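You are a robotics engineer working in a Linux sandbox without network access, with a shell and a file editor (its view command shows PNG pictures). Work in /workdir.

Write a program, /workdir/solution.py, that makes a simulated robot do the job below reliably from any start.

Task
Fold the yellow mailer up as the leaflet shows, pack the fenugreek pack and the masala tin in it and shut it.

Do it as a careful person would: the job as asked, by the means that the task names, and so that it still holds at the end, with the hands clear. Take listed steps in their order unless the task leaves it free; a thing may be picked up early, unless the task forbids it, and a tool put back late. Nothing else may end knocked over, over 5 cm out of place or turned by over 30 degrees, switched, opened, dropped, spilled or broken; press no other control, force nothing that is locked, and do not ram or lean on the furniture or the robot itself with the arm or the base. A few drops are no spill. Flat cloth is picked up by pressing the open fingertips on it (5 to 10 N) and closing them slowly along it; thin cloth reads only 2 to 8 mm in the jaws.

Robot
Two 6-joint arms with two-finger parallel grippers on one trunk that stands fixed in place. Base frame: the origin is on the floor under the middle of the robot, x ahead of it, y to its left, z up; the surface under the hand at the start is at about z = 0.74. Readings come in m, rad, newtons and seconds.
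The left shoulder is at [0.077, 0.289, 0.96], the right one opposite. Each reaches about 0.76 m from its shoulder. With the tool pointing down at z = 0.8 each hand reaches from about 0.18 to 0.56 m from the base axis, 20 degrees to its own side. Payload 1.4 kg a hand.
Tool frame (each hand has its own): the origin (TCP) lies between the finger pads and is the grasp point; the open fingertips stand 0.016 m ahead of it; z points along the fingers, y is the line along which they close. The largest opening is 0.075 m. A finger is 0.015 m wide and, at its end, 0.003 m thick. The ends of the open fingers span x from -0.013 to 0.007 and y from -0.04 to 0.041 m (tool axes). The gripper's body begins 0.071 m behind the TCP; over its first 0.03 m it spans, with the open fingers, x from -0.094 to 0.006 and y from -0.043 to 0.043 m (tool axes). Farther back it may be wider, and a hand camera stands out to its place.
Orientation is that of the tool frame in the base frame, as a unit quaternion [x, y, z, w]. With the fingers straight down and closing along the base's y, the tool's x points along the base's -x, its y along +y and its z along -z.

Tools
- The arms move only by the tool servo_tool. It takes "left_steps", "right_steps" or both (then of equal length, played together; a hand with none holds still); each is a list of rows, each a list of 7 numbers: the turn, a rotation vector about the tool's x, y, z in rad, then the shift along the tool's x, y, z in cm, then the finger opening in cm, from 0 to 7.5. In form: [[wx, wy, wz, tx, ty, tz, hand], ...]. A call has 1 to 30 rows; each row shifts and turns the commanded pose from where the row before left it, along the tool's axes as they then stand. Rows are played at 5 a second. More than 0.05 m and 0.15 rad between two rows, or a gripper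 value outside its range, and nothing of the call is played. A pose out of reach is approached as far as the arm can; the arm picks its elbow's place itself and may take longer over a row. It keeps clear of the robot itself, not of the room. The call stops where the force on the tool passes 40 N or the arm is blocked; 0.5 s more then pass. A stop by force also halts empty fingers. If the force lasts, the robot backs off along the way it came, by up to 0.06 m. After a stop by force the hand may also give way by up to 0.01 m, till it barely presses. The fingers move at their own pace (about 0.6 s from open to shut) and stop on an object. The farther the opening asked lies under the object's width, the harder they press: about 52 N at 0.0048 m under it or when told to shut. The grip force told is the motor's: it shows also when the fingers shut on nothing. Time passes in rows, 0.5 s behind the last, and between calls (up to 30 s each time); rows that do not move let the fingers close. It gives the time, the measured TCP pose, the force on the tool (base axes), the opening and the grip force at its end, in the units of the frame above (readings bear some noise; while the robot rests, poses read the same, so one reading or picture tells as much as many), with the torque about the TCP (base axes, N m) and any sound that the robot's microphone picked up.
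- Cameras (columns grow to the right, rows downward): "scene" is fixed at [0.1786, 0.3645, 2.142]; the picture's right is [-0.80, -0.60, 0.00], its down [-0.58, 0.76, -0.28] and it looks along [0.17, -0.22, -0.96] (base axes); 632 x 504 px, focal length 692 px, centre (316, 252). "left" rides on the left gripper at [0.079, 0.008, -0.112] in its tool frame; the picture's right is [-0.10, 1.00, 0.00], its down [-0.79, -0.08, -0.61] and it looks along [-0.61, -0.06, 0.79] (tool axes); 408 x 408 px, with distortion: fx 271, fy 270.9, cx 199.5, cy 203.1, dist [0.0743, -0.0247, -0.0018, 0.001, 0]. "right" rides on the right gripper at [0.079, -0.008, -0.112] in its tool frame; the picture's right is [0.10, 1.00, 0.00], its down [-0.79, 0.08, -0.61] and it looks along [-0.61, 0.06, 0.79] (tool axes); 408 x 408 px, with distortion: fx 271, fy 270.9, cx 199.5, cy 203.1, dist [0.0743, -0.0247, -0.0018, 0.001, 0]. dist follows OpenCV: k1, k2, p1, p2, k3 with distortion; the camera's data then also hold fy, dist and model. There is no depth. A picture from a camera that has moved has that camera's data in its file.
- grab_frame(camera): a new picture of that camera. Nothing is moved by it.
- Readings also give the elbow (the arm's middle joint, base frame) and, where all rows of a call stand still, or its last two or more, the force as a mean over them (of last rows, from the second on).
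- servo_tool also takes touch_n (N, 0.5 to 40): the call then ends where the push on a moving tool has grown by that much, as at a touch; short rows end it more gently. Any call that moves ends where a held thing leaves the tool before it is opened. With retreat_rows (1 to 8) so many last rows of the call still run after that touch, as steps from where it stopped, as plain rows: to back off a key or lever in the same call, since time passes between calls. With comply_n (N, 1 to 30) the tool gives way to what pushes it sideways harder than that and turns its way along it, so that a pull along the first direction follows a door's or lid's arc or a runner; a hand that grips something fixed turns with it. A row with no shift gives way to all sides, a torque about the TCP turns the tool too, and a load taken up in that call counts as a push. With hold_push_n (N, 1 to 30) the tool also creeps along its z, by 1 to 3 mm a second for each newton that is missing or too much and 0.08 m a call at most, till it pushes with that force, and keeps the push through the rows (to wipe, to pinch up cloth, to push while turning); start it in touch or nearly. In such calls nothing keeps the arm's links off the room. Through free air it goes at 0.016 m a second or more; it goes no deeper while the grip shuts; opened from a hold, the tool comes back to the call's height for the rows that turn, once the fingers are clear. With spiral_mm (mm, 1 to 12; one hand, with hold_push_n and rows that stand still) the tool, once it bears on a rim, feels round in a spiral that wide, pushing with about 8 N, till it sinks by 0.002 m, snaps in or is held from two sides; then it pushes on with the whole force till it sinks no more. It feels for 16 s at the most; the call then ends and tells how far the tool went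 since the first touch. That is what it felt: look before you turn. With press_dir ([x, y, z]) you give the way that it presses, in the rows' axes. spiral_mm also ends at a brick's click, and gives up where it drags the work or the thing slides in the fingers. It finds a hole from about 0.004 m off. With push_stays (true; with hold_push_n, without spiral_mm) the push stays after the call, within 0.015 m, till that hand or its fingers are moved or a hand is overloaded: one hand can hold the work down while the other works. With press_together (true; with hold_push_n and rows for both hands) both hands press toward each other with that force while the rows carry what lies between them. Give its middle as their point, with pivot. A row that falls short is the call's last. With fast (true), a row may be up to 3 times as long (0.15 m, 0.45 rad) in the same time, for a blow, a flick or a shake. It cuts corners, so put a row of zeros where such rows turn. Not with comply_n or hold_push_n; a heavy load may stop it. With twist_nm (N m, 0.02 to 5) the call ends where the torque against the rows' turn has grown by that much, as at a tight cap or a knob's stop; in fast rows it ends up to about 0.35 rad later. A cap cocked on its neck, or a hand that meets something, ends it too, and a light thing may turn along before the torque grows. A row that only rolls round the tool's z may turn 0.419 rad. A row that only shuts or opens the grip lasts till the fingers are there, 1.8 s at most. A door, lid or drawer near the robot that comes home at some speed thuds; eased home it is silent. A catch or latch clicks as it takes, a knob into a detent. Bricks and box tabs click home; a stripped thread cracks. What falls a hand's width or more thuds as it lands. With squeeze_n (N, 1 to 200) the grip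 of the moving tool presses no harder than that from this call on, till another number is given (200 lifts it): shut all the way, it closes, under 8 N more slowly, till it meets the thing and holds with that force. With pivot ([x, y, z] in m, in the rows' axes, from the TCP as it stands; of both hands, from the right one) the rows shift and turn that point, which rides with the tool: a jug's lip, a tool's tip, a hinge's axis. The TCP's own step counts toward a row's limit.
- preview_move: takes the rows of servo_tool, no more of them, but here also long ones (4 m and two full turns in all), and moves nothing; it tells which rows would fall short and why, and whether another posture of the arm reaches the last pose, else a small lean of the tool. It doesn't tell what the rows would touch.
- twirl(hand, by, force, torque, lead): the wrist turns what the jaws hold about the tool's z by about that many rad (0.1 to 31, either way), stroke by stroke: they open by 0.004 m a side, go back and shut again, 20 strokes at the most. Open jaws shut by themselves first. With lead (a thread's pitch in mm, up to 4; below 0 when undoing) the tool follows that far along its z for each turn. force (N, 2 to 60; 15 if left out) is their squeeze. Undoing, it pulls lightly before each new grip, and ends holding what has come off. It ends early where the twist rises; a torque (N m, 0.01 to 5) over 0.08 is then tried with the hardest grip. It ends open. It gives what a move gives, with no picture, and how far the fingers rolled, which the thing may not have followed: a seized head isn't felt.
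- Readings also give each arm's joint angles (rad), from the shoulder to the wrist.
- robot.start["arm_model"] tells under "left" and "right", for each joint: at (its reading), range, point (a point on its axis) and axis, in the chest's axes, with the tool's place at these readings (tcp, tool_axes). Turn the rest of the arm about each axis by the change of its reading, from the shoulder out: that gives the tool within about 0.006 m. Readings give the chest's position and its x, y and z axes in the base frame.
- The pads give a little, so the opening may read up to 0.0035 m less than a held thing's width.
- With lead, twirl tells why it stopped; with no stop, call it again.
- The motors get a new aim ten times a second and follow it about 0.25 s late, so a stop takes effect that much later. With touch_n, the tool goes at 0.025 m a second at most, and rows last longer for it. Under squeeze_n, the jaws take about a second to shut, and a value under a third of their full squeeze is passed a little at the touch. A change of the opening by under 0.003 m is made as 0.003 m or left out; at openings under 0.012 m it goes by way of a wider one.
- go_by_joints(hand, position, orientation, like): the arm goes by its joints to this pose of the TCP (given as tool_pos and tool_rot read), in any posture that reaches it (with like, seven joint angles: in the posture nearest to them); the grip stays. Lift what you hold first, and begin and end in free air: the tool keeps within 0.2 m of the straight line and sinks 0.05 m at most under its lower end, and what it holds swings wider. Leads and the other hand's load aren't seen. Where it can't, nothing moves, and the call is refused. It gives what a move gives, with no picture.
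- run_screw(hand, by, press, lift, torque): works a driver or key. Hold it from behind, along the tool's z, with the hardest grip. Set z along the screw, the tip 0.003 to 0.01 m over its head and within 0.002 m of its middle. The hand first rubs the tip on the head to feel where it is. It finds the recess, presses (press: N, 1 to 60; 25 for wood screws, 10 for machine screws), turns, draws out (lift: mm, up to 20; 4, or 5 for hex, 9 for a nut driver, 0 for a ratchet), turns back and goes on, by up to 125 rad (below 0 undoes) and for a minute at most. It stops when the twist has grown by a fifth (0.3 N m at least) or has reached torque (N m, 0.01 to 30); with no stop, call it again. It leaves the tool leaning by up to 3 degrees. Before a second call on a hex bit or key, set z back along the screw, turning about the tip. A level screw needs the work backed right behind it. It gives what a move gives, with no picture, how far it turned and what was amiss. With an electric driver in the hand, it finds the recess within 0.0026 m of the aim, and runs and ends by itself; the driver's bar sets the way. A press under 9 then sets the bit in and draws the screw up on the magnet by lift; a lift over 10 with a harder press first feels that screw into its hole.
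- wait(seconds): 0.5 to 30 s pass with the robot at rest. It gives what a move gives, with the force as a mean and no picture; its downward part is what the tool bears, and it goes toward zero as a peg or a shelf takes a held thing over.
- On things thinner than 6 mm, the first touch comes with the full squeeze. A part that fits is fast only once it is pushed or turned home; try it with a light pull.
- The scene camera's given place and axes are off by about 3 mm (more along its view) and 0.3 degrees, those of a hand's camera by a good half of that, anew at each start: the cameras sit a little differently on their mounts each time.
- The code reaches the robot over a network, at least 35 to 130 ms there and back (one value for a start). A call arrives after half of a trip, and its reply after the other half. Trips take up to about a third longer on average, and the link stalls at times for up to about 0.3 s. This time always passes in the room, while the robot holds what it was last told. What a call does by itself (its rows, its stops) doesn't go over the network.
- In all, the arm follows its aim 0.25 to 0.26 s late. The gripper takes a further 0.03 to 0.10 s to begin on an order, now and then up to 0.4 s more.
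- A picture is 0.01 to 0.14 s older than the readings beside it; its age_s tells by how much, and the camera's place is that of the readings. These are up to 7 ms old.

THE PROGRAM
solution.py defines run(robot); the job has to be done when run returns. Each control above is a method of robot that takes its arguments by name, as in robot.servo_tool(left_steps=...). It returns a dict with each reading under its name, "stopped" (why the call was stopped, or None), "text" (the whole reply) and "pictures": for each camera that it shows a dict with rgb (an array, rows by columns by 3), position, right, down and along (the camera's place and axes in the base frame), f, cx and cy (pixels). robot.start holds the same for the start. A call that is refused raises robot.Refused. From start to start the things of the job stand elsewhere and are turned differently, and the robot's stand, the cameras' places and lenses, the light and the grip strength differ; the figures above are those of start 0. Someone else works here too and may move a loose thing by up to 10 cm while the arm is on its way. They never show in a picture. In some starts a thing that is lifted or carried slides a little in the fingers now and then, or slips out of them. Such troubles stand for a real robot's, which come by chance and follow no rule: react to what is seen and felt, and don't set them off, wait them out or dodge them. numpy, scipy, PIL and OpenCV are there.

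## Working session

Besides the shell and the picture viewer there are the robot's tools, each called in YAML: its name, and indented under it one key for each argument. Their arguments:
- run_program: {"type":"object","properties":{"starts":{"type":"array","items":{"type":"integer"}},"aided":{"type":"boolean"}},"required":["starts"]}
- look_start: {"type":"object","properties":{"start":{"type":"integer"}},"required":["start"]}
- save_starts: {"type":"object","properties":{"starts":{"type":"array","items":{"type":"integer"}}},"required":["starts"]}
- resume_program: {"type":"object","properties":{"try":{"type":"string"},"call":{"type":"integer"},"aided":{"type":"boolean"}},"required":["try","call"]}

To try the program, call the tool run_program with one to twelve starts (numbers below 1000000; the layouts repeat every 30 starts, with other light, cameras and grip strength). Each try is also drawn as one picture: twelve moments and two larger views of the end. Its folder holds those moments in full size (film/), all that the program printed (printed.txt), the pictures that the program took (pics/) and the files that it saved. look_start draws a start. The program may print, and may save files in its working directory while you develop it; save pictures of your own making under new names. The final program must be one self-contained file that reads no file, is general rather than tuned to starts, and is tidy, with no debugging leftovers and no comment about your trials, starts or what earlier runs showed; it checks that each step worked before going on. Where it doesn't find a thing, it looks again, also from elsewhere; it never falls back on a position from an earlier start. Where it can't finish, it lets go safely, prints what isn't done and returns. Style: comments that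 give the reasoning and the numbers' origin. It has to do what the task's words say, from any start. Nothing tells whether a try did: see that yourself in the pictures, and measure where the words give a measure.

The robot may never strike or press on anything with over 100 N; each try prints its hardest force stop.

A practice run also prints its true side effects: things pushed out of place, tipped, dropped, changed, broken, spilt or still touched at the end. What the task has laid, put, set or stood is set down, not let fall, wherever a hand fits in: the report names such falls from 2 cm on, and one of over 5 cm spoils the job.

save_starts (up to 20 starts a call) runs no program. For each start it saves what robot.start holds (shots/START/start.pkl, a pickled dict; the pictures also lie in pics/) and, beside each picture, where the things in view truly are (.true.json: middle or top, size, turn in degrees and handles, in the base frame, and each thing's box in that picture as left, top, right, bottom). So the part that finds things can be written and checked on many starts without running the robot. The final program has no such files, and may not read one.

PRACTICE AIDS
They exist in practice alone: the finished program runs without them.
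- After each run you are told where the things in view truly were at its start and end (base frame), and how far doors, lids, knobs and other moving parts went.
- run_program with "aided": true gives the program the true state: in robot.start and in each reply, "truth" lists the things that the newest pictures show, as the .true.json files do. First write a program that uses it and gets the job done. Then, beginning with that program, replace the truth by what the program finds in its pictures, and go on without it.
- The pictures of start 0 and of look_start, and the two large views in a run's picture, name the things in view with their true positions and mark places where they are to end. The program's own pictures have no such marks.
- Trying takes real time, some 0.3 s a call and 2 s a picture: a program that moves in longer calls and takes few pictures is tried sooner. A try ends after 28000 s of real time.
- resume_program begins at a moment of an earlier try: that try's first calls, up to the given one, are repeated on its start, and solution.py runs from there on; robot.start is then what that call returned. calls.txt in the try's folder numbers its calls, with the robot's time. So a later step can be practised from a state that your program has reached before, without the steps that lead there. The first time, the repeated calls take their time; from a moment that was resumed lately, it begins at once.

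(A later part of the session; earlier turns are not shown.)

```bash
cd /workdir; cat dev/d_aid.py dev/x.py dev/z_run.py dev/dry.py dev/lab.py dev/brief.py dev/ed.py; ls runs | tail
```

```text
# ---- development stand-in for the sight layer: box pose and angles from the truth
import sys,os,glob,pickle
sys.path.insert(0,'/workdir/dev')
import card as _card, vis0 as _vis
np.set_printoptions(precision=1,suppress=True,linewidth=170)
_out=open('out.txt','w'); LOG=[]
def note(*a): print(*[x for x in a if x is not None],file=_out,flush=True)
def _short(n): return ''.join(w[0] for w in n.split()).upper()
def _old(n): return {'flap':'TF','floor':'B'}.get(n,_short(n.replace('wing','lid wing')))
class Spy:
    def __init__(s,robot): s.r=robot; s.start=robot.start; s.Refused=robot.Refused; s.n=0; s.ang={}; s.things={}; s.box=None; s.tilt=None; s.take(robot.start); s.last=robot.start
    def take(s,r):
        for t in r.get('truth',[]):
            k=t['name'].replace('yellow mailer ','').replace('lid wing','wing').replace('tuck ',''); s.things[k]=t
            if 'now' in t: s.ang[k]=t['now']
            if k=='yellow mailer': s.box=lying(t['centre'][0]*1000,t['centre'][1]*1000,t['yaw']); s.tilt=t.get('tilt'); s.z=t['centre'][2]*1000
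    def __getattr__(s,k):
        def call(**kw):
            r=getattr(s.r,k)(**kw); s.n+=1; s.take(r)
            if k=='grab_frame': LOG.append((s.n,kw['camera'],{a:b for a,b in s.last.items() if a!='pictures'},r,dict(s.ang),s.box))
            else:
                s.last=r; extra=[l for l in r['text'].split('\n') if not l.startswith(('t:','left_','right_','left joints','right joints','chest','stops so'))]
                if extra or r['stopped']: note(s.n,'!!',extra)
            return r
        return call
def dryview(st):
    pic=dict(st['pictures']['scene']); v=View(pic,[Hand(h,st) for h in SIDES]); box=lying(*find_blank(v)[1])
    m=cv2.dilate((v.seen<.5).astype(np.uint8),disc(6))>0; ring=v.pixels(moved(box,np.array([(-200,180,0),(200,180,0),(-160,290,0),(160,290,0),(-210,110,0),(210,110,0.)])))
    pic['rgb']=pic['rgb'].copy(); pic['rgb'][m&(v.yellow<.4)]=np.median(sample(pic['rgb'],ring[None])[0],0)
    v=View(pic,[]); v.yellow=View(st['pictures']['scene'],[]).yellow; return v
class Sight(Rig):
    loud=True; said={}
    def keep(s):
        os.makedirs('st',exist_ok=True); d={k:v for k,v in s.__dict__.items() if k not in('robot','hands','ground')}
        if getattr(s,'dry',0): return
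        if s.ground is not None and not os.path.exists('ground.pkl'+str(id(s.ground))): open('ground.pkl'+str(id(s.ground)),'w'); pickle.dump(s.ground.__dict__,open('st/ground.pkl','wb'))
        pickle.dump((d,{h:v.__dict__ for h,v in s.hands.items()},(s.robot.ang,s.robot.things)),open('st/%d.pkl'%s.robot.n,'wb'))
    def load(s,run,call,start='*'):
        d,hs,(a,t)=pickle.load(open(glob.glob('/workdir/runs/%03d_start%s'%(run,start))[0]+'/st/%d.pkl'%call,'rb')); s.__dict__.update(d)
        s.ground=Ground.__new__(Ground); s.ground.__dict__.update(pickle.load(open(glob.glob('/workdir/runs/%03d_start%s'%(run,start))[0]+'/st/ground.pkl','rb')))
        for h in hs: s.hands[h].__dict__.update(hs[h])
        s.robot.ang=dict(a); s.robot.things=t; s.robot.n=call; s.robot.box=s.box; s.robot.take(s.robot.start); s.said={}
    def tell(s,P): z=-P[:3,2]; return '[%.0f %.0f %.0f h%.0f l%.0f,%.0f]'%(*moved(P,TIP),np.degrees(np.arctan2(P[1,0],P[0,0])),np.degrees(np.arcsin(z[0])),np.degrees(np.arcsin(z[1])))
    def news(s):
        r=s.robot; o=[]; d=place_of(inverse(s.box)@r.box)
        if abs(d).max()>1.6: o.append('B(%.0f %.0f %.0f)'%tuple(d))
        if getattr(r,'tilt',None): o.append('tilt%s'%r.tilt)
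        ch={k:v for k,v in r.ang.items() if abs(v-s.said.get(k,0))>1.5}; s.said={**s.said,**ch}
        return ' '.join(o+['%s=%.0f'%(_old(k),v) for k,v in ch.items()])
    fine=0; snap=()
    def move(s,hand,stops,*a,**k):
        if s.fine and len(stops)>4 and not getattr(s,'dry',0):
            for i in range(0,len(stops),s.fine):
                s.move(hand,stops[i:i+s.fine],*a,**{**k,'hold':0})
                for c in s.snap: s.robot.grab_frame(camera=hand.side if c=='w' else c)
            return
        try: super().move(hand,stops,*a,**k)
        finally:
            s.keep(); n=s.news()
            if (s.loud and not getattr(s,'dry',0)) or '=' in n: note(s.robot.n,hand.side[0],'%.0f %.0f %.0f'%tuple(moved(s.at(hand),TIP)),'F %.0f %.0f %.0f'%tuple(hand.force@s.box[:3,:3]),'w%.0f'%hand.width,n)
    def travel(s,hand,*a,**k): n=s.robot.n; super().travel(hand,*a,**k); s.keep()
    def route(s,hand,end,opening):
        try: return super().route(hand,end,opening)
        except Trouble:
            th=moved(s.box,cloud(s.angles)); th=th[th[:,2]>TABLE+4]
            for q,w in((hand.goal,hand.opening),(end,opening)):
                P,pt=hand.placed(q); loc=moved(inverse(P),th)
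                note(' route',s.tell(inverse(s.box)@P),'room %.0f body %.0f finger %.0f links %.0f trunk %.0f joint %.0f arms %.0f'%(s.room(hand,q,th,w),body_gap(loc).min(),finger_gap(loc,w).min(),cKDTree(th).query(bones(pt)[6:])[0].min()-40,trunk_gap(P)+15,np.minimum(q-LOW,HIGH-q).min()*300,arms_gap(hand.side,q,s.hands[other(hand.side)].q)))
            raise
    def wait(s,t): super().wait(t); s.keep()
    def view(s,camera):
        pic=s.robot.grab_frame(camera=camera)['pictures'][camera]
        if pic is None: return dryview(s.robot.start) if camera=='scene' else None
        LOG[-1]+=({h:dict(v.__dict__) for h,v in s.hands.items()},s.box,dict(s.angles))
        return View(pic,s.hands.values(),s.hands.get(camera))
    def survey(s):
        s.view('scene')
        if getattr(s,'dry',0): s.robot.box=s.box; s.robot.ang.update(s.angles)
        n=s.news(); s.box=s.robot.box; s.angles={k:v for k,v in s.robot.ang.items()}
        for h in s.hands.values(): s.look(h,True)
        s.keep(); note(s.robot.n,'== t=%.0f'%s.robot.last['t'],place_of(s.box),n)
    def look(s,hand,far=False):
        v=s.view(hand.side)
        if v is None: return
        s.box=s.robot.box; first=not hand.seats
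        if hand.width>60:
            e=seat_of(v)
            if e is not None: hand.seats.append(e); hand.seat=np.median(hand.seats,axis=0); v=View(v.picture,s.hands.values(),hand)
        f=Fit([v],place_of(s.box),s.robot.ang,[.5,.5,.4]+[.5]*len(NAMES))
        try: f.refine((40,30)*first+(24,16,10,6,4,3,2,2))
        except Trouble: note('look: nothing'); return
        e=f.error(0); C=np.linalg.inv(f.sureness)[e,e]
        if f.met.mean()>.4: hand.learn(f.x[e],C); s.keep()
        if first or f.met.mean()<.5 or abs(f.x[e][3:]).max()>6: note(s.robot.n,'look',hand.side[0],f.x[e],'%.2f of %d'%(f.met.mean(),len(f.met)),hand.seat if first else None)
    def play(s,hand,rows,*a,**k):
        super().play(hand,rows,*a,**k)
        if getattr(s,'hist',None) is not None: s.hist.append(((hand.goal-hand.q)@levers(hand.side,hand.q,TIP)@s.box[:3,:3]*1000).round().astype(int).tolist())
    def settle(s,hand,*a,**k):
        s.hist=[((hand.goal-hand.q)@levers(hand.side,hand.q,TIP)@s.box[:3,:3]*1000).round().astype(int).tolist()]; super().settle(hand,*a,**k)
        if len(s.hist)>2: note(s.robot.n,'settle',str(s.hist).replace(' ',''))
        s.hist=None
DRY={'front wall not lifted':{FRONT:39},'front wall not up':{FRONT:86},'left inner wall not lifted':{'left inner wall':26},'right inner wall not lifted':{'right inner wall':26},
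 'lid not up':{BACK:69,'lid':4},'back wall not up':{BACK:87},'left front ear not in':{'left front ear':82},'right front ear not in':{'right front ear':82},
 'left back ear not in':{'left back ear':82,BACK:79},'right back ear not in':{'right back ear':82},'back wall leans':{BACK:86},
 'right wall not locked':{'right outer wall':90,'right wall top':90,'right inner wall':90,'right front ear':90,'right back ear':90},
 'left wall not locked':{'left outer wall':90,'left wall top':90,'left inner wall':90,'left front ear':90,'left back ear':90}}
DRY.update({'wing not lifted':{WING:24},'lid not lifted':{BACK:46,WING:6}})
def attempt(g,what,act,i):
    act(i)
    if getattr(g,'dry',0): g.angles.update(DRY[what]); g.robot.ang.update(g.angles)
Job.attempt=attempt
def main(g):
    g.loud=False
    g.get_bearings()
    if getattr(g,'dry',0): g.box=lying(*find_blank(View(g.robot.start['pictures']['scene'],[Hand(h,g.robot.start) for h in SIDES]))[1])
    note('edge',g.ground.edge)
    g.raise_walls(); g.fold_ears(); g.lock_sides()
def run(robot):
    g=Job(Spy(robot))
    try: main(g)
    except Trouble as e: note('TROUBLE',e); g.keep()
    finally: pickle.dump((robot.start,LOG),open('log.pkl','wb'))
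# dry run: an ideal robot; the card does not move
import sys,os,pickle,runpy,glob,time,numpy as np
os.makedirs('/tmp/dry%s'%sys.argv[1:2][0:1].__repr__().strip("[]'"),exist_ok=True); os.chdir('/tmp/dry%s'%sys.argv[1:2].__repr__().strip("[]'")); sys.path.insert(0,'/workdir')
from util import load
G=runpy.run_path('/workdir/solution.py'); st,tr=load(int(sys.argv[1]) if len(sys.argv)>1 else 19); st['truth']=[]
class Rb:
    start=st; Refused=Exception; T=0
    def servo_tool(s,**k): s.T+=.2*len(k.get('left_steps') or k.get('right_steps'))+.7; return dict(st,t=s.T,stopped=None,text='t:')
    def wait(s,seconds): s.T+=seconds; return dict(st,t=s.T,stopped=None,text='t:')
    def grab_frame(s,camera): return {'pictures':{camera:None}}
def heard(s,r):
    for h in s.hands.values(): h.q=h.goal; h.read_pose=G['forward'](h.side,h.q)[0]; h.width=max(h.opening,3)
G['Rig'].heard=heard; G['Sight'].loud=False; G['Sight'].dry=True; rb=Rb(); t=time.time(); g=G['Job'](G['Spy'](rb))
try: G['main'](g); ok='dry ok'
except G['Trouble'] as e: ok='TROUBLE %s'%e
print(''.join(l for l in open('out.txt') if '==' not in l and ' F ' not in l),end=''); print(ok,'%.0f s sim, %.0f s cpu'%(rb.T,time.time()-t))
import sys,time,pickle,glob,os; sys.path[:0]=['/workdir/dev','/workdir']
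exec(''.join(open('/workdir/src/'+f).read() for f in('a_geometry.py','b_ways.py','c_motion.py','d_sight.py')))
np.set_printoptions(precision=1,suppress=True,linewidth=170)
def logs(run,start='*'): return pickle.load(open(glob.glob('/workdir/runs/%03d_start%s'%(run,start))[0]+'/log.pkl','rb'))[1]
def mkview(l,raw=False,seat=None):
    n,c,rd,r,ang,box=l[:6]; H={h:Hand(h,rd) for h in SIDES}
    if len(l)>6:
        for h in H:
            for k in('seat',) if raw else l[6][h]: H[h].__dict__[k]=l[6][h][k]
    if seat is not None and c in H: H[c].seat=seat[c]
    return View(r['pictures'][c],H.values(),H.get(c))
def draw(f,k,zoom=1,crop=None):
    v=f.views[k]; P=f.panels(); own,spots,across,inside=f.edges(k,P); im=v.picture['rgb'][...,::-1].copy(); im=(255*(im/255.)**.8).astype(np.uint8); im[v.seen<.5]//=2
    q=project(v.picture,moved(inverse(f.camera(k)),carried(P,own,spots))); o=np.zeros(2)
    if not v.rider:
        c=project(v.picture,moved(inverse(f.camera(k)),P[0,:3,3]+(30,0,30))); zoom=408/(v.picture['f']/np.linalg.norm(P[0,:3,3]-v.pose[:3,3])*560); o=204-c*zoom
    elif zoom!=1: o=204-q.mean(0)*zoom
    im=cv2.warpAffine(im,np.array([[zoom,0,o[0]],[0,zoom,o[1]]],float),(408,408),flags=cv2.INTER_CUBIC)
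    if len(own):
        found,clear,_,_=f.measure(k,P,(own,spots,across,inside),2)
        for p,a,b,i in zip(q*zoom+o,found,clear,inside): cv2.circle(im,tuple(p.round().astype(int).tolist()),1,((255,0,0) if i else (0,160,0)) if b>.5 and abs(a)<1.5 else (0,0,255),-1)
    return im
def sheet(ims,nc=4):
    ims=list(ims)
    while len(ims)%nc and len(ims)>nc: ims.append(ims[0]*0)
    cv2.imwrite('/workdir/v/a.png',np.vstack([np.hstack(ims[k:k+nc]) for k in range(0,len(ims),nc)]))
import sys,re
o=[]
for l in open(sys.argv[1]):
    l=l.strip()
    if l.startswith('--'): w=l.split()[1:]; o.append(''.join(x[0] for x in w[:-1] if x!='not').upper()+(w[-1] if w[-1]!='0' else ''))
    elif l.startswith('drag'): o.append('>'+','.join(re.findall(r'-?\d+',l.split('] [')[1])))
    elif l.startswith('plan'): o.append('(%s%s)'%(l.split()[2][0],l.split()[1][:-1]))
    elif l.startswith(('tilt','route','File','^','~')): pass
    else: o.append(l[:110]+';')
print(re.sub(r'( \S+ TROUBLE no way to get at it;){3,}',' NOWAY...',' '.join(o)).replace(' (','('))
def sub(f,a,b,n=1):
    s=open(f).read(); assert s.count(a)>=1,(f,a); open(f,'w').write(s.replace(a,b) if n==0 else s.replace(a,b,n))
def between(f,a,b,new):
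    s=open(f).read(); i=s.index(a); j=s.index(b,i) if b else len(s); open(f,'w').write(s[:i]+new+s[j:])
A,B,C,D,E,F,XX='src/a_geometry.py','src/b_ways.py','src/c_motion.py','src/d_sight.py','src/e_job.py','dev/d_aid.py','dev/x.py'
064_start21
064_start5
065_start0
065_start10
065_start19
065_start5
066_start10
066_start19
066_start21
067_start19
```

```bash
cd /workdir; cat src/a_*.py src/b_*.py src/c_*.py src/d_*.py dev/d_aid.py src/e_*.py dev/z_run.py dev/x.py > solution.py; cp -r src /tmp/src_0200
```

```text
(no output)
```

run_program:
  starts: [19,10,21]
  aided: true

```text
start 19: the program ran to its end; ended at 1150 s after 492 calls; force stops 0; side effects: none; picture: runs/068_start19/film.png
truly, at the start (base frame, m): yellow mailer middle [0.354, 0.083, 0.741], turned -92.0 degrees; fenugreek pack middle [0.507, -0.314, 0.758], turned -88.0 degrees; yellow mailer inside top [0.358, 0.083, 0.743], turned -92.0 degrees; masala tin middle [0.413, -0.318, 0.758], turned -88.0 degrees; yellow mailer front wall middle [0.261, 0.086, 0.741], turned to 0.0 degrees (shut 90.0, open 0.0); yellow mailer right front ear middle [0.258, -0.042, 0.741], turned to -0.0 degrees (shut 90.0, open 0.0); yellow mailer right outer wall middle [0.35, -0.052, 0.741], turned to 0.0 degrees (shut 90.0, open 0.0); yellow mailer left front ear middle [0.266, 0.213, 0.741], turned to -0.0 degrees (shut 90.0, open 0.0); yellow mailer right inner wall middle [0.348, -0.121, 0.741], turned to 0.0 degrees (shut 90.0, open 0.0); yellow mailer right wall top middle [0.349, -0.087, 0.741], turned to 0.0 degrees (shut 90.0, open 0.0); yellow mailer left outer wall middle [0.358, 0.218, 0.741], turned to 0.0 degrees (shut 90.0, open 0.0); yellow mailer back wall middle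 [0.447, 0.08, 0.741], turned to -0.0 degrees (shut 90.0, open 0.0); bamboo board middle [0.46, -0.316, 0.744], turned -88.0 degrees; yellow mailer right back ear middle [0.442, -0.047, 0.741], turned to 0.0 degrees (shut 90.0, open 0.0); yellow mailer left wall top middle [0.359, 0.253, 0.741], turned to 0.0 degrees (shut 90.0, open 0.0); yellow mailer left back ear middle [0.45, 0.208, 0.741], turned to 0.0 degrees (shut 90.0, open 0.0)
truly, at the end (base frame, m): yellow mailer middle [0.383, 0.146, 0.741], turned -100.0 degrees; fenugreek pack middle [0.507, -0.314, 0.758], turned -88.0 degrees; yellow mailer inside top [0.387, 0.145, 0.743], turned -100.0 degrees; masala tin middle [0.413, -0.318, 0.758], turned -88.0 degrees; yellow mailer right lid wing middle [0.437, 0.02, 0.865], turned to 18.3 degrees (shut 90.0, open 0.0); yellow mailer right inner wall middle [0.35, -0.036, 0.776], turned to 63.2 degrees (shut 90.0, open 0.0); yellow mailer right front ear middle [0.322, 0.043, 0.775], turned to 65.4 degrees (shut 90.0, open 0.0); yellow mailer right back ear middle [0.404, 0.036, 0.776], turned to 81.6 degrees (shut 90.0, open 0.0); yellow mailer right wall top middle [0.353, -0.021, 0.747], turned to 0.9 degrees (shut 90.0, open 0.0); yellow mailer left front ear middle [0.362, 0.257, 0.776], turned to 76.5 degrees (shut 90.0, open 0.0); yellow mailer tuck flap middle [0.479, 0.128, 0.949], turned to 0.1 degrees (shut 90.0, open 0.0); yellow mailer right outer wall middle [0.359, 0.013, 0.744], turned to 4.3 degrees (shut 90.0, open 0.0); yellow mailer lid middle [0.464, 0.131, 0.863], turned to 0.5 degrees (shut 90.0, open 0.0); yellow mailer left lid wing middle [0.479, 0.245, 0.864], turned to 13.6 degrees (shut 90.0, open 0.0); yellow mailer front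 wall middle [0.317, 0.157, 0.772], turned to 80.8 degrees (shut 90.0, open 0.0); yellow mailer left inner wall middle [0.416, 0.329, 0.77], turned to 63.6 degrees (shut 90.0, open 0.0)
truly, parts that move: yellow mailer front wall turns from 90 (shut) to 0 (open) degrees: 0 at the start, 0 to 135.7 on the way, 80.8 at the end; yellow mailer right front ear turns from 90 (shut) to 0 (open) degrees: -0 at the start, -1.8 to 137.6 on the way, 65.4 at the end; yellow mailer right outer wall turns from 90 (shut) to 0 (open) degrees: 0 at the start, -0.1 to 6.2 on the way, 4.3 at the end; yellow mailer left front ear turns from 90 (shut) to 0 (open) degrees: -0 at the start, -1.8 to 130 on the way, 76.5 at the end; yellow mailer right inner wall turns from 90 (shut) to 0 (open) degrees: 0 at the start, 0 to 63.8 on the way, 63.2 at the end; yellow mailer right wall top turns from 90 (shut) to 0 (open) degrees: 0 at the start, -0.1 to 7.2 on the way, 0.9 at the end; yellow mailer left outer wall turns from 90 (shut) to 0 (open) degrees: 0 at the start, -2.6 to 4.5 on the way, 0 at the end; yellow mailer back wall turns from 90 (shut) to 0 (open) degrees: -0 at the start, -0 to 142.1 on the way, 79.7 at the end

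start 10: the program ran to its end; ended at 677 s after 318 calls; force stops 0; side effects: none; picture: runs/068_start10/film.png
truly, at the start (base frame, m): yellow mailer middle [0.498, 0.187, 0.741], turned -65.0 degrees; fenugreek pack middle [0.527, -0.17, 0.758], turned -81.0 degrees; yellow mailer inside top [0.501, 0.188, 0.743], turned -65.0 degrees; masala tin middle [0.434, -0.185, 0.758], turned -81.0 degrees; yellow mailer left inner wall middle [0.411, 0.371, 0.741], turned to 0.0 degrees (shut 90.0, open 0.0); yellow mailer left wall top middle [0.425, 0.34, 0.741], turned to 0.0 degrees (shut 90.0, open 0.0); yellow mailer left front ear middle [0.36, 0.263, 0.741], turned to -0.0 degrees (shut 90.0, open 0.0); yellow mailer left outer wall middle [0.44, 0.309, 0.741], turned to 0.0 degrees (shut 90.0, open 0.0); yellow mailer left back ear middle [0.526, 0.341, 0.741], turned to 0.0 degrees (shut 90.0, open 0.0); bamboo board middle [0.48, -0.177, 0.744], turned -81.0 degrees
truly, at the end (base frame, m): yellow mailer middle [0.389, 0.317, 0.742], turned -124.0 degrees; fenugreek pack middle [0.527, -0.17, 0.758], turned -81.0 degrees; yellow mailer inside top [0.392, 0.315, 0.743], turned -124.0 degrees; masala tin middle [0.434, -0.185, 0.758], turned -81.0 degrees; yellow mailer right lid wing middle [0.479, 0.118, 0.742], turned to 0.2 degrees (shut 90.0, open 0.0); yellow mailer right back ear middle [0.394, 0.16, 0.742], turned to 0.2 degrees (shut 90.0, open 0.0); yellow mailer front wall middle [0.333, 0.354, 0.772], turned to 80.0 degrees (shut 90.0, open 0.0); yellow mailer left front ear middle [0.404, 0.46, 0.771], turned to -0.8 degrees (shut 90.0, open 0.0); yellow mailer right inner wall middle [0.277, 0.15, 0.756],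 turned to 26.8 degrees (shut 90.0, open 0.0); yellow mailer right front ear middle [0.262, 0.249, 0.771], turned to -0.8 degrees (shut 90.0, open 0.0); yellow mailer right wall top middle [0.294, 0.176, 0.742], turned to -0.2 degrees (shut 90.0, open 0.0); yellow mailer lid middle [0.542, 0.214, 0.742], turned to 0.0 degrees (shut 90.0, open 0.0); yellow mailer right outer wall middle [0.314, 0.205, 0.742], turned to 0.1 degrees (shut 90.0, open 0.0); yellow mailer tuck flap middle [0.615, 0.166, 0.742], turned to 0.1 degrees (shut 90.0, open 0.0); yellow mailer back wall middle [0.466, 0.265, 0.742], turned to -0.0 degrees (shut 90.0, open 0.0); bamboo board middle [0.48, -0.177, 0.744], turned -81.0 degrees
truly, parts that move: yellow mailer left inner wall turns from 90 (shut) to 0 (open) degrees: 0 at the start, 0 to 65.4 on the way, 31.8 at the end; yellow mailer left wall top turns from 90 (shut) to 0 (open) degrees: 0 at the start, -0.7 to 7.5 on the way, 1 at the end; yellow mailer left front ear turns from 90 (shut) to 0 (open) degrees: -0 at the start, -0.8 to -0 on the way, -0.8 at the end; yellow mailer left outer wall turns from 90 (shut) to 0 (open) degrees: 0 at the start, -0.1 to 4 on the way, 0.7 at the end; yellow mailer left back ear turns from 90 (shut) to 0 (open) degrees: 0 at the start, 0 to 0.8 on the way, 0.8 at the end; yellow mailer front wall turns from 90 (shut) to 0 (open) degrees: 0 at the start, 0 to 134.8 on the way, 80 at the end; yellow mailer left lid wing turns from 90 (shut) to 0 (open) degrees: 0 at the start, 0 to 0 on the way, 0 at the end; yellow mailer back wall turns from 90 (shut) to 0 (open) degrees: -0 at the start, -0.1 to 0.4 on the way, -0 at the end

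start 21: the program ran to its end; ended at 1124 s after 505 calls; force stops 0; side effects: none; picture: runs/068_start21/film.png
truly, at the start (base frame, m): yellow mailer middle [0.5, 0.269, 0.741], turned -87.0 degrees; fenugreek pack middle [0.585, -0.163, 0.758], turned -146.0 degrees; yellow mailer inside top [0.504, 0.269, 0.743], turned -87.0 degrees; masala tin middle [0.532, -0.085, 0.758], turned -146.0 degrees; yellow mailer front wall middle [0.407, 0.264, 0.741], turned to 0.0 degrees (shut 90.0, open 0.0); yellow mailer right front ear middle [0.415, 0.137, 0.741], turned to -0.0 degrees (shut 90.0, open 0.0); yellow mailer left front ear middle [0.402, 0.391, 0.741], turned to -0.0 degrees (shut 90.0, open 0.0); yellow mailer right outer wall middle [0.507, 0.134, 0.741], turned to 0.0 degrees (shut 90.0, open 0.0); yellow mailer left outer wall middle [0.494, 0.403, 0.741], turned to 0.0 degrees (shut 90.0, open 0.0); yellow mailer right wall top middle [0.508, 0.099, 0.741], turned to 0.0 degrees (shut 90.0, open 0.0); yellow mailer left wall top middle [0.492, 0.438, 0.741], turned to 0.0 degrees (shut 90.0, open 0.0); yellow mailer right inner wall middle [0.51, 0.065, 0.741], turned to 0.0 degrees (shut 90.0, open 0.0); yellow mailer left inner wall middle [0.49, 0.472, 0.741], turned to 0.0 degrees (shut 90.0, open 0.0); yellow mailer back wall middle [0.593, 0.273, 0.741], turned to -0.0 degrees (shut 90.0, open 0.0); yellow mailer right back ear middle [0.598, 0.146, 0.741], turned to 0.0 degrees (shut 90.0, open 0.0); yellow mailer left back ear middle [0.586, 0.4, 0.741], turned to 0.0 degrees (shut 90.0, open 0.0)
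truly, at the end (base frame, m): yellow mailer middle [0.363, 0.194, 0.741], turned -111.0 degrees; fenugreek pack middle [0.585, -0.163, 0.758], turned -146.0 degrees; yellow mailer inside top [0.367, 0.193, 0.743], turned -111.0 degrees; masala tin middle [0.532, -0.085, 0.758], turned -146.0 degrees; yellow mailer right lid wing middle [0.375, 0.067, 0.865], turned to 12.7 degrees (shut 90.0, open 0.0); yellow mailer tuck flap middle [0.414, 0.175, 0.952], turned to 0.1 degrees (shut 90.0, open 0.0); bamboo board middle [0.558, -0.124, 0.744], turned -146.0 degrees; yellow mailer right inner wall middle [0.298, 0.022, 0.776], turned to 62.9 degrees (shut 90.0, open 0.0); yellow mailer right back ear middle [0.36, 0.082, 0.774], turned to 77.7 degrees (shut 90.0, open 0.0); yellow mailer left lid wing middle [0.461, 0.281, 0.865], turned to 0.0 degrees (shut 90.0, open 0.0); yellow mailer left front ear middle [0.362, 0.314, 0.776], turned to 65.1 degrees (shut 90.0, open 0.0); yellow mailer right wall top middle [0.303, 0.035, 0.747], turned to 0.8 degrees (shut 90.0, open 0.0); yellow mailer front wall middle [0.3, 0.218, 0.772], turned to 78.3 degrees (shut 90.0, open 0.0); yellow mailer lid middle [0.42, 0.173, 0.864], turned to 8.7 degrees (shut 90.0, open 0.0); yellow mailer right outer wall middle [0.316, 0.068, 0.744], turned to 4.5 degrees (shut 90.0, open 0.0); yellow mailer right front ear middle [0.283, 0.105, 0.776], turned to 64.7 degrees (shut 90.0, open 0.0)
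truly, parts that move: yellow mailer front wall turns from 90 (shut) to 0 (open) degrees: 0 at the start, 0 to 133.5 on the way, 78.3 at the end; yellow mailer right front ear turns from 90 (shut) to 0 (open) degrees: -0 at the start, -0.1 to 135.9 on the way, 64.7 at the end; yellow mailer left front ear turns from 90 (shut) to 0 (open) degrees: -0 at the start, -0 to 136.8 on the way, 65.1 at the end; yellow mailer right outer wall turns from 90 (shut) to 0 (open) degrees: 0 at the start, 0 to 6.8 on the way, 4.5 at the end; yellow mailer left outer wall turns from 90 (shut) to 0 (open) degrees: 0 at the start, -0.1 to 4.4 on the way, 1.8 at the end; yellow mailer right wall top turns from 90 (shut) to 0 (open) degrees: 0 at the start, -0.2 to 5.3 on the way, 0.8 at the end; yellow mailer left wall top turns from 90 (shut) to 0 (open) degrees: 0 at the start, -0.6 to 7.5 on the way, 0.3 at the end; yellow mailer right inner wall turns from 90 (shut) to 0 (open) degrees: 0 at the start, 0 to 63.7 on the way, 62.9 at the end
```

```bash
cd /workdir; for s in 19 10 21; do echo "#### $s"; cut -c1-150 runs/068_start$s/out.txt | grep -v settle | grep -v '^tilt'; done | head -330
```

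```text
#### 19
9 look l [ 0.2 -0.6  0.8 -1.5  1.3  0.5] 0.92 of 340 [-2.1 -0.7  2.5]
10 look r [ 1.1  0.2 -1.9 -3.7  1.9  4.8] 0.94 of 292 [ 2.7 -0.3 -1.3]
10 == t=18 [354.  83. -92.] B(-3 6 -0)
edge 188.0
-- left inner wall not lifted 0
plan 2.00 left room 43 [-199 -8 14 h-94 l21,-12]
18 l -207 -11 9 F -2 -2 13 w62 B(-3 -1 -0) LWT=3 LIW=9
20 l -186 -9 35 F -2 -1 18 w54 B(-3 -1 -0) LWT=0 LIW=68
21 l -189 -7 44 F -2 0 3 w74 B(-3 -1 -0) LIW=32
26 == t=55 [353.  85. -92.] B(-2 -1 -0)
-- right inner wall not lifted 0
plan 2.00 left room 43 [199 8 14 h-86 l-21,-12]
29 look l [-0.3  0.6  0.4 -9.3  0.3 -5.8] 0.82 of 77
38 l 201 7 7 F 2 2 15 w65 B(2 0 -0) RIW=7 RWT=5
40 l 182 5 29 F 3 1 10 w54 B(-2 -1 -0) RIW=60 RWT=7
41 l 183 6 37 F 2 -2 1 w74 B(-2 -1 -0) RIW=26 RWT=-0
47 == t=103 [352.  87. -92.] B(-2 -1 -0)
-- wing not lifted 0
drag [352.  87. -92.] [ 360.  200. -115.]
53 l -192 44 39 F -1 2 -1 w2 LWT=6 LIW=54
54 l -272 121 41 F 3 -3 1 w2 B(-110 6 -23) LOW=2
55 l -212 23 69 F 1 1 -1 w40 B(9 2 0) LWT=1 LIW=33
59 == t=129 [ 358.  191. -115.] B(9 2 0)
plan 1.83 left room 40 [114 199 13 h-86 l-21,-12]
80 == t=174 [ 356.  192. -115.] B(-0 -2 0) LOW=0
-- wing not lifted 1
plan 1.92 left room 40 [114 199 13 h-86 l-21,-12]
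97 == t=210 [ 356.  191. -116.] 
-- wing not lifted 2
plan 1.91 left room 40 [114 199 13 h-86 l-21,-12]
108 l 116 191 2 F 0 4 16 w58 B(3 1 -0) RLW=11
110 l 99 193 17 F 2 -5 13 w45 B(3 1 -0) RLW=0
117 == t=250 [ 355.  190. -116.] 
-- wing not lifted 3
plan 1.91 left room 40 [114 199 13 h-86 l-21,-12]
126 l 119 193 3 F 1 3 15 w50 B(2 -0 -1) RLW=11
128 l 101 194 21 F 2 -5 13 w48 B(2 -0 -1) RLW=66
129 l 104 196 35 F 0 4 3 w75 B(2 -0 -1) RLW=31
134 == t=287 [ 352.  190. -117.] B(1 -3 -1)
-- lid not lifted 0
plan 1.77 right room 11 [-80 -30 2 h0 l-15,-10] [123 205 14 h-81 l34,15]
141 r 110 205 30 F 4 -3 2 w2 RLW=54
142 r 127 43 145 F 1 1 2 w2 B(2 -4 -2) BW=87 RLW=0 L=13
144 r 122 144 121 F 3 -2 1 w2 BW=48 RLW=28 L=2
145 r 155 137 147 F -2 1 -0 w40 BW=45 RLW=19
151 == t=339 [ 352.  190. -117.] 
-- front wall not lifted 0
plan 1.52 left room 24 [-60 -88 14 h-4 l12,21]
160 l -58 -99 -1 F 1 0 20 w62 B(0 -2 0) L=1
161 l -58 -98 6 F -0 -4 16 w62 B(0 -2 0) FW=11
162 l -58 -88 22 F 0 -3 17 w58 B(0 -2 0) FW=42
163 l -59 -94 30 F 0 -1 3 w75 B(0 -2 0) FW=16
169 == t=371 [ 351.  191. -117.] 
-- front wall not lifted 1
drag [ 351.  191. -117.] [ 400.  120. -115.]
174 l -191 43 36 F -4 3 -0 w2 LWT=6 LIW=56
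175 l -150 111 40 F 2 -3 1 w2 B(43 71 1) tilt1 LOW=4 LIW=52
176 l -212 22 71 F -0 -1 -2 w40 B(9 -5 0) LOW=0 LWT=1 LIW=33
180 == t=392 [ 392.  114. -115.] B(9 -5 0)
plan 1.91 right room 42 [35 -86 14 h-4 l12,21]
191 r -30 -90 6 F 5 -0 14 w59 B(-0 -2 0) FW=27
193 r -33 -70 28 F 6 0 14 w54 B(-0 -2 0) FW=85
194 r -34 -71 39 F 0 2 3 w74 B(-0 -2 0) FW=41
195 r -36 -95 64 F -6 1 -1 w75 B(-1 -4 0) BW=44
199 == t=430 [ 389.  116. -115.] B(-1 -4 0)
-- front wall not up 0
plan 1.70 right room 10 [-26 -100 26 h6 l30,-9]
203 r -28 -74 43 F 4 -2 13 w3 B(-3 -1 -1) FW=76
204 r -28 -28 31 F 4 -4 9 w3 B(-3 -1 -1) FW=135
206 r -28 -65 47 F -3 -1 4 w3 B(-2 -1 0) FW=89
207 r -8 -64 82 F -5 0 -0 w40 B(-2 -1 0) FW=80
212 == t=465 [ 389.  118. -115.] B(-2 -1 0)
-- lid not up 0
drag [ 389.  118. -115.] [ 360.  120. -125.]
223 == t=490 [ 360.  121. -125.] 
plan 0.63 right room 12 [-158 20 2 h-85 l-29,-10] [60 234 128 h-33 l42,20]
230 r 58 -64 158 F -0 1 3 w0 BW=125 L=6
232 r 89 164 204 F -1 -0 -2 w0 BW=70 L=1
238 == t=532 [ 360.  121. -125.] 
-- back wall not up 0
plan 0.93 right room 11 [-158 0 2 h-85 l-29,-10] [78 106 73 h-94 l38,30]
245 r 73 -5 51 F 3 4 6 w0 BW=140 RBE=-6 LBE=-6 L=11
247 r 105 110 105 F 0 -1 -1 w0 BW=83 RBE=-1 LBE=-1 L=1
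253 == t=576 [ 359.  122. -126.] 
-- left front ear not in 0
plan 1.34 left room 12 [80 0 2 h31 l15,5] [-143 -86 18 h-28 l-0,-25]
260 l -89 -33 33 F -5 3 -1 w0 LFE=129
262 l -123 -47 71 F -1 2 -0 w0 FW=78 LFE=77
269 == t=627 [ 359.  122. -126.] 
-- left back ear not in 0
drag [ 359.  122. -126.] [ 360.  120. -105.]
274 l 11 -73 39 F -1 3 -0 w3 B(1 1 21) tilt1 BW=81
279 == t=650 [ 359.  121. -105.] 
plan 0.18 left room 3 [80 -30 2 h0 l15,5] [-147 85 34 h-0 l-44,-10]
287 l -96 60 47 F -8 4 -2 w0 B(23 3 -2) tilt2 ROW=2 LOW=-3 LBE=34 LLW=24
289 l -148 19 75 F -0 1 -0 w0 B(21 -4 2) ROW=1 LOW=-0 LBE=21 LLW=14
295 == t=698 [ 350.  102. -103.] B(21 -4 2) BW=83 L=-1
-- left back ear not in 1
plan 0.56 left room 4 [80 -30 2 h0 l15,5] [-151 67 36 h-52 l-40,-25]
302 l -73 39 40 F -1 -1 2 w0 BW=68 LBE=131
304 l -144 5 72 F -1 2 -1 w0 LBE=77
310 == t=739 [ 350.  102. -103.] 
-- right front ear not in 0
drag [ 350.  102. -103.] [420. 160. -95.]
322 == t=770 [419. 159. -95.] 
plan 1.70 right room 12 [-80 -30 2 h-93 l15,-10] [143 -84 18 h36 l44,-10]
329 r 83 -41 29 F 5 -1 1 w0 FW=70 RFE=137
331 r 143 -38 65 F -3 2 -1 w0 FW=68 RFE=81
337 == t=810 [419. 159. -95.] 
-- right back ear not in 0
plan -0.27 right room 5 [-80 -30 2 h-62 l15,-10] [146 103 23 h-108 l40,-25]
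344 r 68 49 46 F 5 -3 1 w0 BW=64 RBE=138
346 r 139 12 80 F -2 2 -1 w0 RBE=82
352 == t=858 [419. 159. -95.] 
-- back wall leans 0
plan 1.07 right room 10 [-158 -25 1 h-30 l-0,-10] [78 124 90 h-89 l72,10]
359 r 81 55 99 F -2 6 -2 w0 B(1 -3 -1) BW=92 L=4
361 r 122 124 95 F -1 2 -3 w0 B(1 -3 -2) BW=84 L=1
367 == t=891 [416. 158. -97.] B(1 -3 -2)
-- right wall not locked 0
plan 0.65 right room 8 [-86 -82 75 h180 l-30,-0] [222 0 14 h-117 l37,-35]
372 l -69 -66 38 F -2 -3 9 w3 B(-0 -7 -0) FW=91 BW=82
379 r 80 3 44 F 3 -2 2 w29 ROW=5 RIW=62
380 r 87 3 32 F 3 -1 1 w10 RFE=79
382 r 94 -43 77 F -5 1 1 w20 RFE=55 ROW=2
383 l -90 -57 83 F 1 -1 -1 w40 FW=81 RFE=65 ROW=4
388 == t=935 [409. 159. -97.] 
-- back wall leans 1
plan 1.46 right room 11 [-158 -25 1 h-30 l-0,-10] [78 93 105 h-81 l63,10]
395 r 78 48 102 F -2 7 -2 w0 B(2 -8 -3) BW=92 L=4
397 r 120 90 109 F -1 3 -1 w0 B(2 -9 -3) BW=84 L=1
403 == t=966 [ 400.  158. -100.] B(2 -9 -3)
-- right wall not locked 1
drag [ 400.  158. -100.] [420. 160. -95.]
416 == t=994 [420. 157. -95.] B(3 0 0)
plan 1.27 right room 8 [-86 -70 78 h180 l-30,-0] [198 0 50 h-117 l37,-35]
421 l -67 -66 38 F -2 -3 10 w3 B(-1 -6 0) FW=92 BW=81
429 r 86 1 39 F 4 -3 1 w29 RFE=68 ROW=2 RIW=64
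432 r 96 -42 78 F -4 2 1 w20 RFE=48
433 l -92 -55 83 F 1 -1 -2 w40 FW=81 RFE=65 ROW=4
438 == t=1043 [413. 158. -95.] 
-- back wall leans 2
plan 1.22 right room 11 [-158 -25 2 h-59 l-15,-10] [78 94 105 h-81 l63,10]
445 r 79 41 99 F -1 7 -2 w0 B(3 -12 -5) ROW=3 BW=92 L=5
447 r 120 92 111 F -2 5 -2 w0 B(3 -13 -5) BW=84 L=1
453 == t=1074 [ 400.  156. -100.] B(3 -13 -5)
-- left wall not locked 0
plan 1.29 left room 10 [86 -70 78 h0 l30,-0] [-219 -12 22 h-71 l-42,-25]
457 r 68 -65 43 F 1 -2 12 w3 B(-0 -4 -0) FW=89 BW=82
462 l -92 -15 29 F 0 0 2 w29 B(3 2 -1) LFE=80 LIW=62
463 l -99 -14 18 F -0 -0 1 w10 B(3 2 -1) LFE=83
464 l -98 -14 18 F -0 0 5 w2 B(3 2 -1) LFE=88
465 l -100 -34 86 F 1 3 -0 w22 B(3 2 -1) LFE=77
466 r 85 -61 85 F -3 2 1 w40 B(7 0 -1) FW=80 ROW=4
471 == t=1113 [ 395.  150. -101.] B(7 0 -1)
-- left wall not locked 1
plan 1.48 left room 13 [86 -71 78 h0 l30,-0] [-201 -12 44 h-71 l-42,-25]
475 r 69 -66 43 F 3 -2 13 w3 B(-0 -8 0) FW=90 BW=80
483 l -92 -13 29 F -0 1 2 w29 LFE=84 LIW=64
484 l -100 -14 17 F -0 1 2 w10 LFE=86
485 l -100 -13 17 F -1 -0 5 w2 LFE=90
486 l -101 -34 86 F 0 2 0 w22 LFE=77
487 r 83 -61 86 F -5 0 0 w40 B(7 -3 1) FW=81
492 == t=1150 [ 383.  146. -100.] B(7 -3 1)
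TROUBLE back wall leans
#### 10
8 look l [-0.6  2.1  3.2 -0.4 -2.  -0.1] 0.95 of 264 [0. 0. 0.]
9 look r [-2.6 -0.3  0.   1.6 -2.7 -5.5] 0.96 of 258 [ 2.   0.6 -1.7]
9 == t=12 [498. 187. -65.] B(2 -8 -1)
edge 300.0
-- left inner wall not lifted 0
plan 2.00 left room 43 [-199 -8 14 h-94 l21,-12]
11 look l [-0.3  0.2 -0.2 -2.   3.   1.1] 0.83 of 108 [0. 0. 0.]
16 l -205 -13 7 F -3 -2 16 w63 B(-3 -2 0) LIW=8 LWT=3
18 !! ['left hand out of reach, approached as far as the arm can: row 3 (row 3: the arm would meet the other arm; short by 0.003 m and 0.017 rad)']
19 l -190 -11 36 F 1 1 3 w53 B(-3 -2 0) LIW=63
TROUBLE the left arm was stopped: None
20 !! ['left hand out of reach, approached as far as the arm can: row 5 (row 5: the arm would meet the other arm; short by 0.005 m and 0.0 rad)']
21 l -170 -16 43 F 0 0 0 w75 B(-2 -1 0) LIW=32 LWT=-1
26 look l [ 0.1  0.4 -0.1 -0.5  0.1  0.1] 0.93 of 252 [-0.6 -0.1  3.5]
27 == t=49 [496. 188. -65.] B(-2 -1 0)
-- right inner wall not lifted 0
drag [496. 188. -65.] [440. 200. -95.]
32 l -192 51 42 F -1 -0 -1 w2 B(-1 4 -1) LIW=53 LWT=6
33 l -179 94 45 F -1 -4 2 w2 B(-38 -41 -30) LOW=3
34 l -217 24 73 F 2 -0 -0 w40 B(5 0 1) LIW=32 LWT=1 LOW=1
39 == t=75 [440. 195. -94.] B(5 0 1)
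plan 2.00 left room 43 [199 -8 14 h-86 l-21,-12]
50 l 202 -11 7 F 4 2 14 w67 RWT=6 RIW=7
52 l 185 -12 30 F 3 1 12 w54 RWT=4 RIW=63
53 l 185 -11 38 F 2 0 2 w74 B(-3 -0 0) RWT=-0 RIW=28
59 == t=115 [440. 198. -94.] B(-3 -0 0)
-- wing not lifted 0
drag [440. 198. -94.] [ 380.  280. -105.]
64 l -193 50 42 F -3 4 -1 w2 B(-2 1 -1) LIW=56 LWT=7
65 l -256 19 47 F 4 -2 1 w2 B(-77 -64 -11) LIW=53 LOW=4
66 l -213 27 71 F 1 -1 -1 w40 B(11 2 0) LIW=32 LWT=1 LOW=1
70 == t=139 [ 379.  269. -105.] B(11 2 0)
plan 1.88 left room 40 [114 199 13 h-86 l-21,-12]
82 l 117 194 5 F 1 4 12 w59 RLW=13
84 l 98 195 20 F 1 -3 12 w46 RLW=0
90 == t=184 [ 380.  268. -105.] 
-- wing not lifted 1
plan 1.88 left room 40 [114 199 13 h-86 l-21,-12]
101 l 118 192 4 F 1 4 14 w58 RLW=12
103 l 99 193 20 F 1 -3 12 w46 B(2 1 0) RLW=0
109 == t=226 [ 382.  266. -105.] B(1 2 0)
-- wing not lifted 2
plan 1.88 left room 40 [114 199 13 h-86 l-21,-12]
128 == t=268 [ 383.  264. -105.] B(2 1 0)
-- wing not lifted 3
plan 1.88 left room 40 [114 199 13 h-86 l-21,-12]
137 l 118 194 4 F 1 5 13 w57 B(2 1 0) RLW=12
139 l 100 196 20 F -1 -3 11 w44 B(2 1 0) RLW=0
145 == t=307 [ 384.  262. -104.] B(2 1 1)
-- wing not lifted 4
plan 1.74 left room 40 [114 199 13 h-86 l-21,-12]
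164 == t=349 [ 385.  261. -104.] 
-- wing not lifted 5
plan 1.67 left room 40 [114 199 13 h-86 l-21,-12]
174 l 118 193 3 F 1 4 12 w56 RLW=12
176 l 99 195 19 F 1 -4 12 w46 RLW=0
182 == t=388 [ 387.  260. -104.] B(0 2 -0)
-- wing not lifted 6
plan 1.53 left room 40 [114 199 13 h-86 l-21,-12]
190 l 118 193 4 F 1 4 12 w55 RLW=13
192 l 99 194 20 F 1 -3 12 w45 RLW=0
198 == t=422 [ 388.  259. -103.] 
-- wing not lifted 7
drag [ 388.  259. -103.] [ 380.  280. -105.]
202 l -193 48 44 F -4 2 0 w2 B(1 3 0) LIW=56 LWT=6
203 l -205 43 45 F 5 -3 0 w2 B(-10 -9 -2) LIW=54
204 l -212 27 71 F 1 -0 -1 w40 B(13 5 0) LIW=32 LWT=1
209 == t=441 [ 381.  266. -105.] B(13 5 0)
plan 1.87 left room 40 [114 199 13 h-86 l-21,-12]
221 l 117 194 4 F 2 4 13 w60 RLW=12
223 l 97 196 19 F 1 -4 12 w44 B(2 -0 0) RLW=0
229 == t=484 [ 382.  264. -105.] B(2 1 0)
-- front wall not lifted 0
drag [ 382.  264. -105.] [ 400.  320. -125.]
234 l -180 -35 25 F -4 1 -2 w2 B(2 1 -1) LIW=55 LWT=6
235 l -244 36 29 F 6 -4 2 w2 B(-63 6 -21) LIW=53 LWT=8 LOW=4
236 l -207 -69 57 F 7 -0 1 w40 B(8 3 1) LIW=32 LWT=1 LOW=1
241 == t=509 [ 398.  312. -124.] B(8 3 1)
plan 1.87 left room 24 [-60 -88 14 h-4 l12,21]
249 l -54 -95 6 F 2 -3 17 w61 B(0 -2 0) FW=12
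250 l -55 -77 24 F 2 -3 16 w54 B(-1 -3 0) FW=3
256 == t=544 [ 397.  313. -124.] 
-- front wall not lifted 1
plan 1.88 left room 24 [-60 -88 14 h-4 l12,21]
263 l -53 -94 6 F 0 -3 16 w63 FW=15
264 l -54 -77 23 F 2 -5 14 w53 B(0 -2 0) FW=3
270 == t=574 [ 398.  314. -125.] 
-- front wall not lifted 2
plan 1.90 left room 24 [-60 -88 14 h-4 l12,21]
281 l -54 -96 6 F 0 -4 16 w62 B(0 -2 1) FW=15
282 l -56 -78 26 F 1 -3 16 w59 B(0 -2 1) FW=61
283 l -57 -81 37 F 1 -2 3 w74 B(0 -2 1) FW=27
288 == t=608 [ 396.  315. -124.] B(0 -2 1)
-- front wall not lifted 3
plan 1.88 left room 33 [-35 -81 14 h-4 l12,21]
298 l -53 -85 -1 F 1 1 18 w48 B(1 -3 0) FW=44
299 l -54 -83 5 F 2 -3 16 w48 B(1 -3 0) FW=56
300 l -56 -68 22 F 2 -3 17 w47 B(1 -3 0) FW=100
301 l -59 -73 37 F -0 2 6 w74 B(1 -3 0) FW=50
306 == t=644 [ 393.  316. -124.] B(1 -3 0)
-- front wall not up 0
plan 1.85 left room 12 [-42 -94 32 h6 l30,-9]
310 l -44 -66 41 F 1 -3 7 w3 B(-5 2 -1) FW=79
311 l -43 -25 29 F -0 -5 7 w3 B(-5 2 -1) FW=135
313 l -39 -65 44 F -1 1 2 w3 B(1 -4 0) tilt1 FW=90
314 l -24 -54 86 F -0 -2 -1 w40 B(1 -4 0) FW=80
318 == t=676 [ 389.  317. -124.] B(1 -4 0)
TROUBLE wing not lifted
#### 21
8 look l [ -2.1   3.4  -1.7   7.8 -13.7  -2. ] 0.92 of 282 [-0.2 -1.8 -2.7]
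9 look r [  0.7   5.6  -0.6   9.9 -15.9   0.4] 0.89 of 314 [-0.9  3.4  0.9]
9 == t=16 [500. 269. -87.] B(7 4 1)
edge 288.0
-- left inner wall not lifted 0
plan 1.89 left room 43 [-199 -8 14 h-94 l21,-12]
11 look l [ 0.5  2.1 -0.2 -5.9  7.5  2.7] 0.72 of 77
17 l -204 -11 6 F -1 3 14 w66 B(-2 -1 0) LWT=6 LIW=7
19 l -186 -11 28 F -0 -2 14 w54 LWT=2 LIW=65
20 l -187 -10 38 F -0 1 3 w74 LWT=-0 LIW=29
26 == t=53 [500. 269. -87.] 
-- right inner wall not lifted 0
plan 1.78 left room 43 [199 -8 14 h-86 l-21,-12]
35 l 202 -14 3 F 4 3 14 w65 B(2 -0 0) RWT=5 RIW=7
37 l 184 -14 26 F 1 1 12 w54 RIW=63
38 l 186 -13 36 F 0 -0 2 w75 RWT=-0 RIW=28
43 == t=90 [501. 270. -87.] 
-- wing not lifted 0
drag [501. 270. -87.] [ 380.  240. -105.]
48 l -194 31 41 F -4 2 2 w2 LWT=6 LIW=54
50 l -213 8 72 F 1 -0 -1 w40 B(15 5 2) LWT=1 LIW=30
54 == t=111 [ 381.  224. -103.] B(15 5 2)
plan 1.50 left room 40 [114 199 13 h-86 l-21,-12]
73 == t=150 [ 392.  218. -102.] B(3 12 1)
-- wing not lifted 1
drag [ 392.  218. -102.] [ 380.  240. -105.]
78 l -190 28 38 F -3 2 -0 w2 LWT=7 LIW=55
79 l -208 23 41 F 4 -2 1 w2 B(-17 -13 -3) LOW=4 LIW=52
80 l -212 8 74 F 1 1 -1 w40 B(14 4 0) LOW=1 LWT=1 LIW=30
84 == t=170 [ 380.  225. -105.] B(14 4 0)
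plan 1.67 left room 40 [114 199 13 h-86 l-21,-12]
96 l 117 189 -0 F 1 4 14 w60 RLW=11
98 l 102 191 19 F 1 -9 15 w48 B(5 -1 1) RLW=66
99 l 105 193 35 F 0 1 3 w74 B(5 -1 1) RLW=31
104 == t=210 [ 378.  222. -103.] B(3 -1 2)
-- lid not lifted 0
drag [ 378.  222. -103.] [ 400.  320. -125.]
109 l -181 -40 22 F -3 1 -1 w2 B(1 3 -1) tilt1 LWT=7 LIW=55
110 l -287 34 24 F 2 -2 1 w2 B(-102 7 -23) tilt1 LOW=3
111 l -204 -74 51 F 6 0 1 w40 B(10 8 1) LOW=1 LWT=1 LIW=30
116 == t=236 [ 401.  307. -124.] B(10 8 1)
plan 1.26 right room 11 [-80 -30 2 h0 l-0,-10] [122 211 13 h-90 l35,-0]
123 r 108 213 30 F 5 -1 1 w2 RLW=54
124 r 125 49 155 F 7 1 5 w2 B(1 -2 -1) BW=82 RLW=2 L=18
126 r 119 155 127 F 2 1 -1 w2 BW=43 RLW=28 L=7
127 r 163 130 129 F -3 1 -2 w40 RLW=20
133 look r [-0.4  0.1  0.1 -0.1  0.6 -8.2] 0.75 of 361
133 == t=285 [ 401.  307. -124.] 
-- front wall not lifted 0
plan 2.00 left room 42 [-35 -88 14 h-4 l12,21]
144 l -29 -98 3 F 1 -1 14 w62 B(0 -2 0) FW=11
145 l -30 -84 21 F 2 -3 16 w59 B(0 -2 0) FW=50
146 l -31 -89 32 F 1 -2 4 w74 B(0 -2 0) FW=20
152 == t=322 [ 398.  308. -123.] B(1 -3 1)
```

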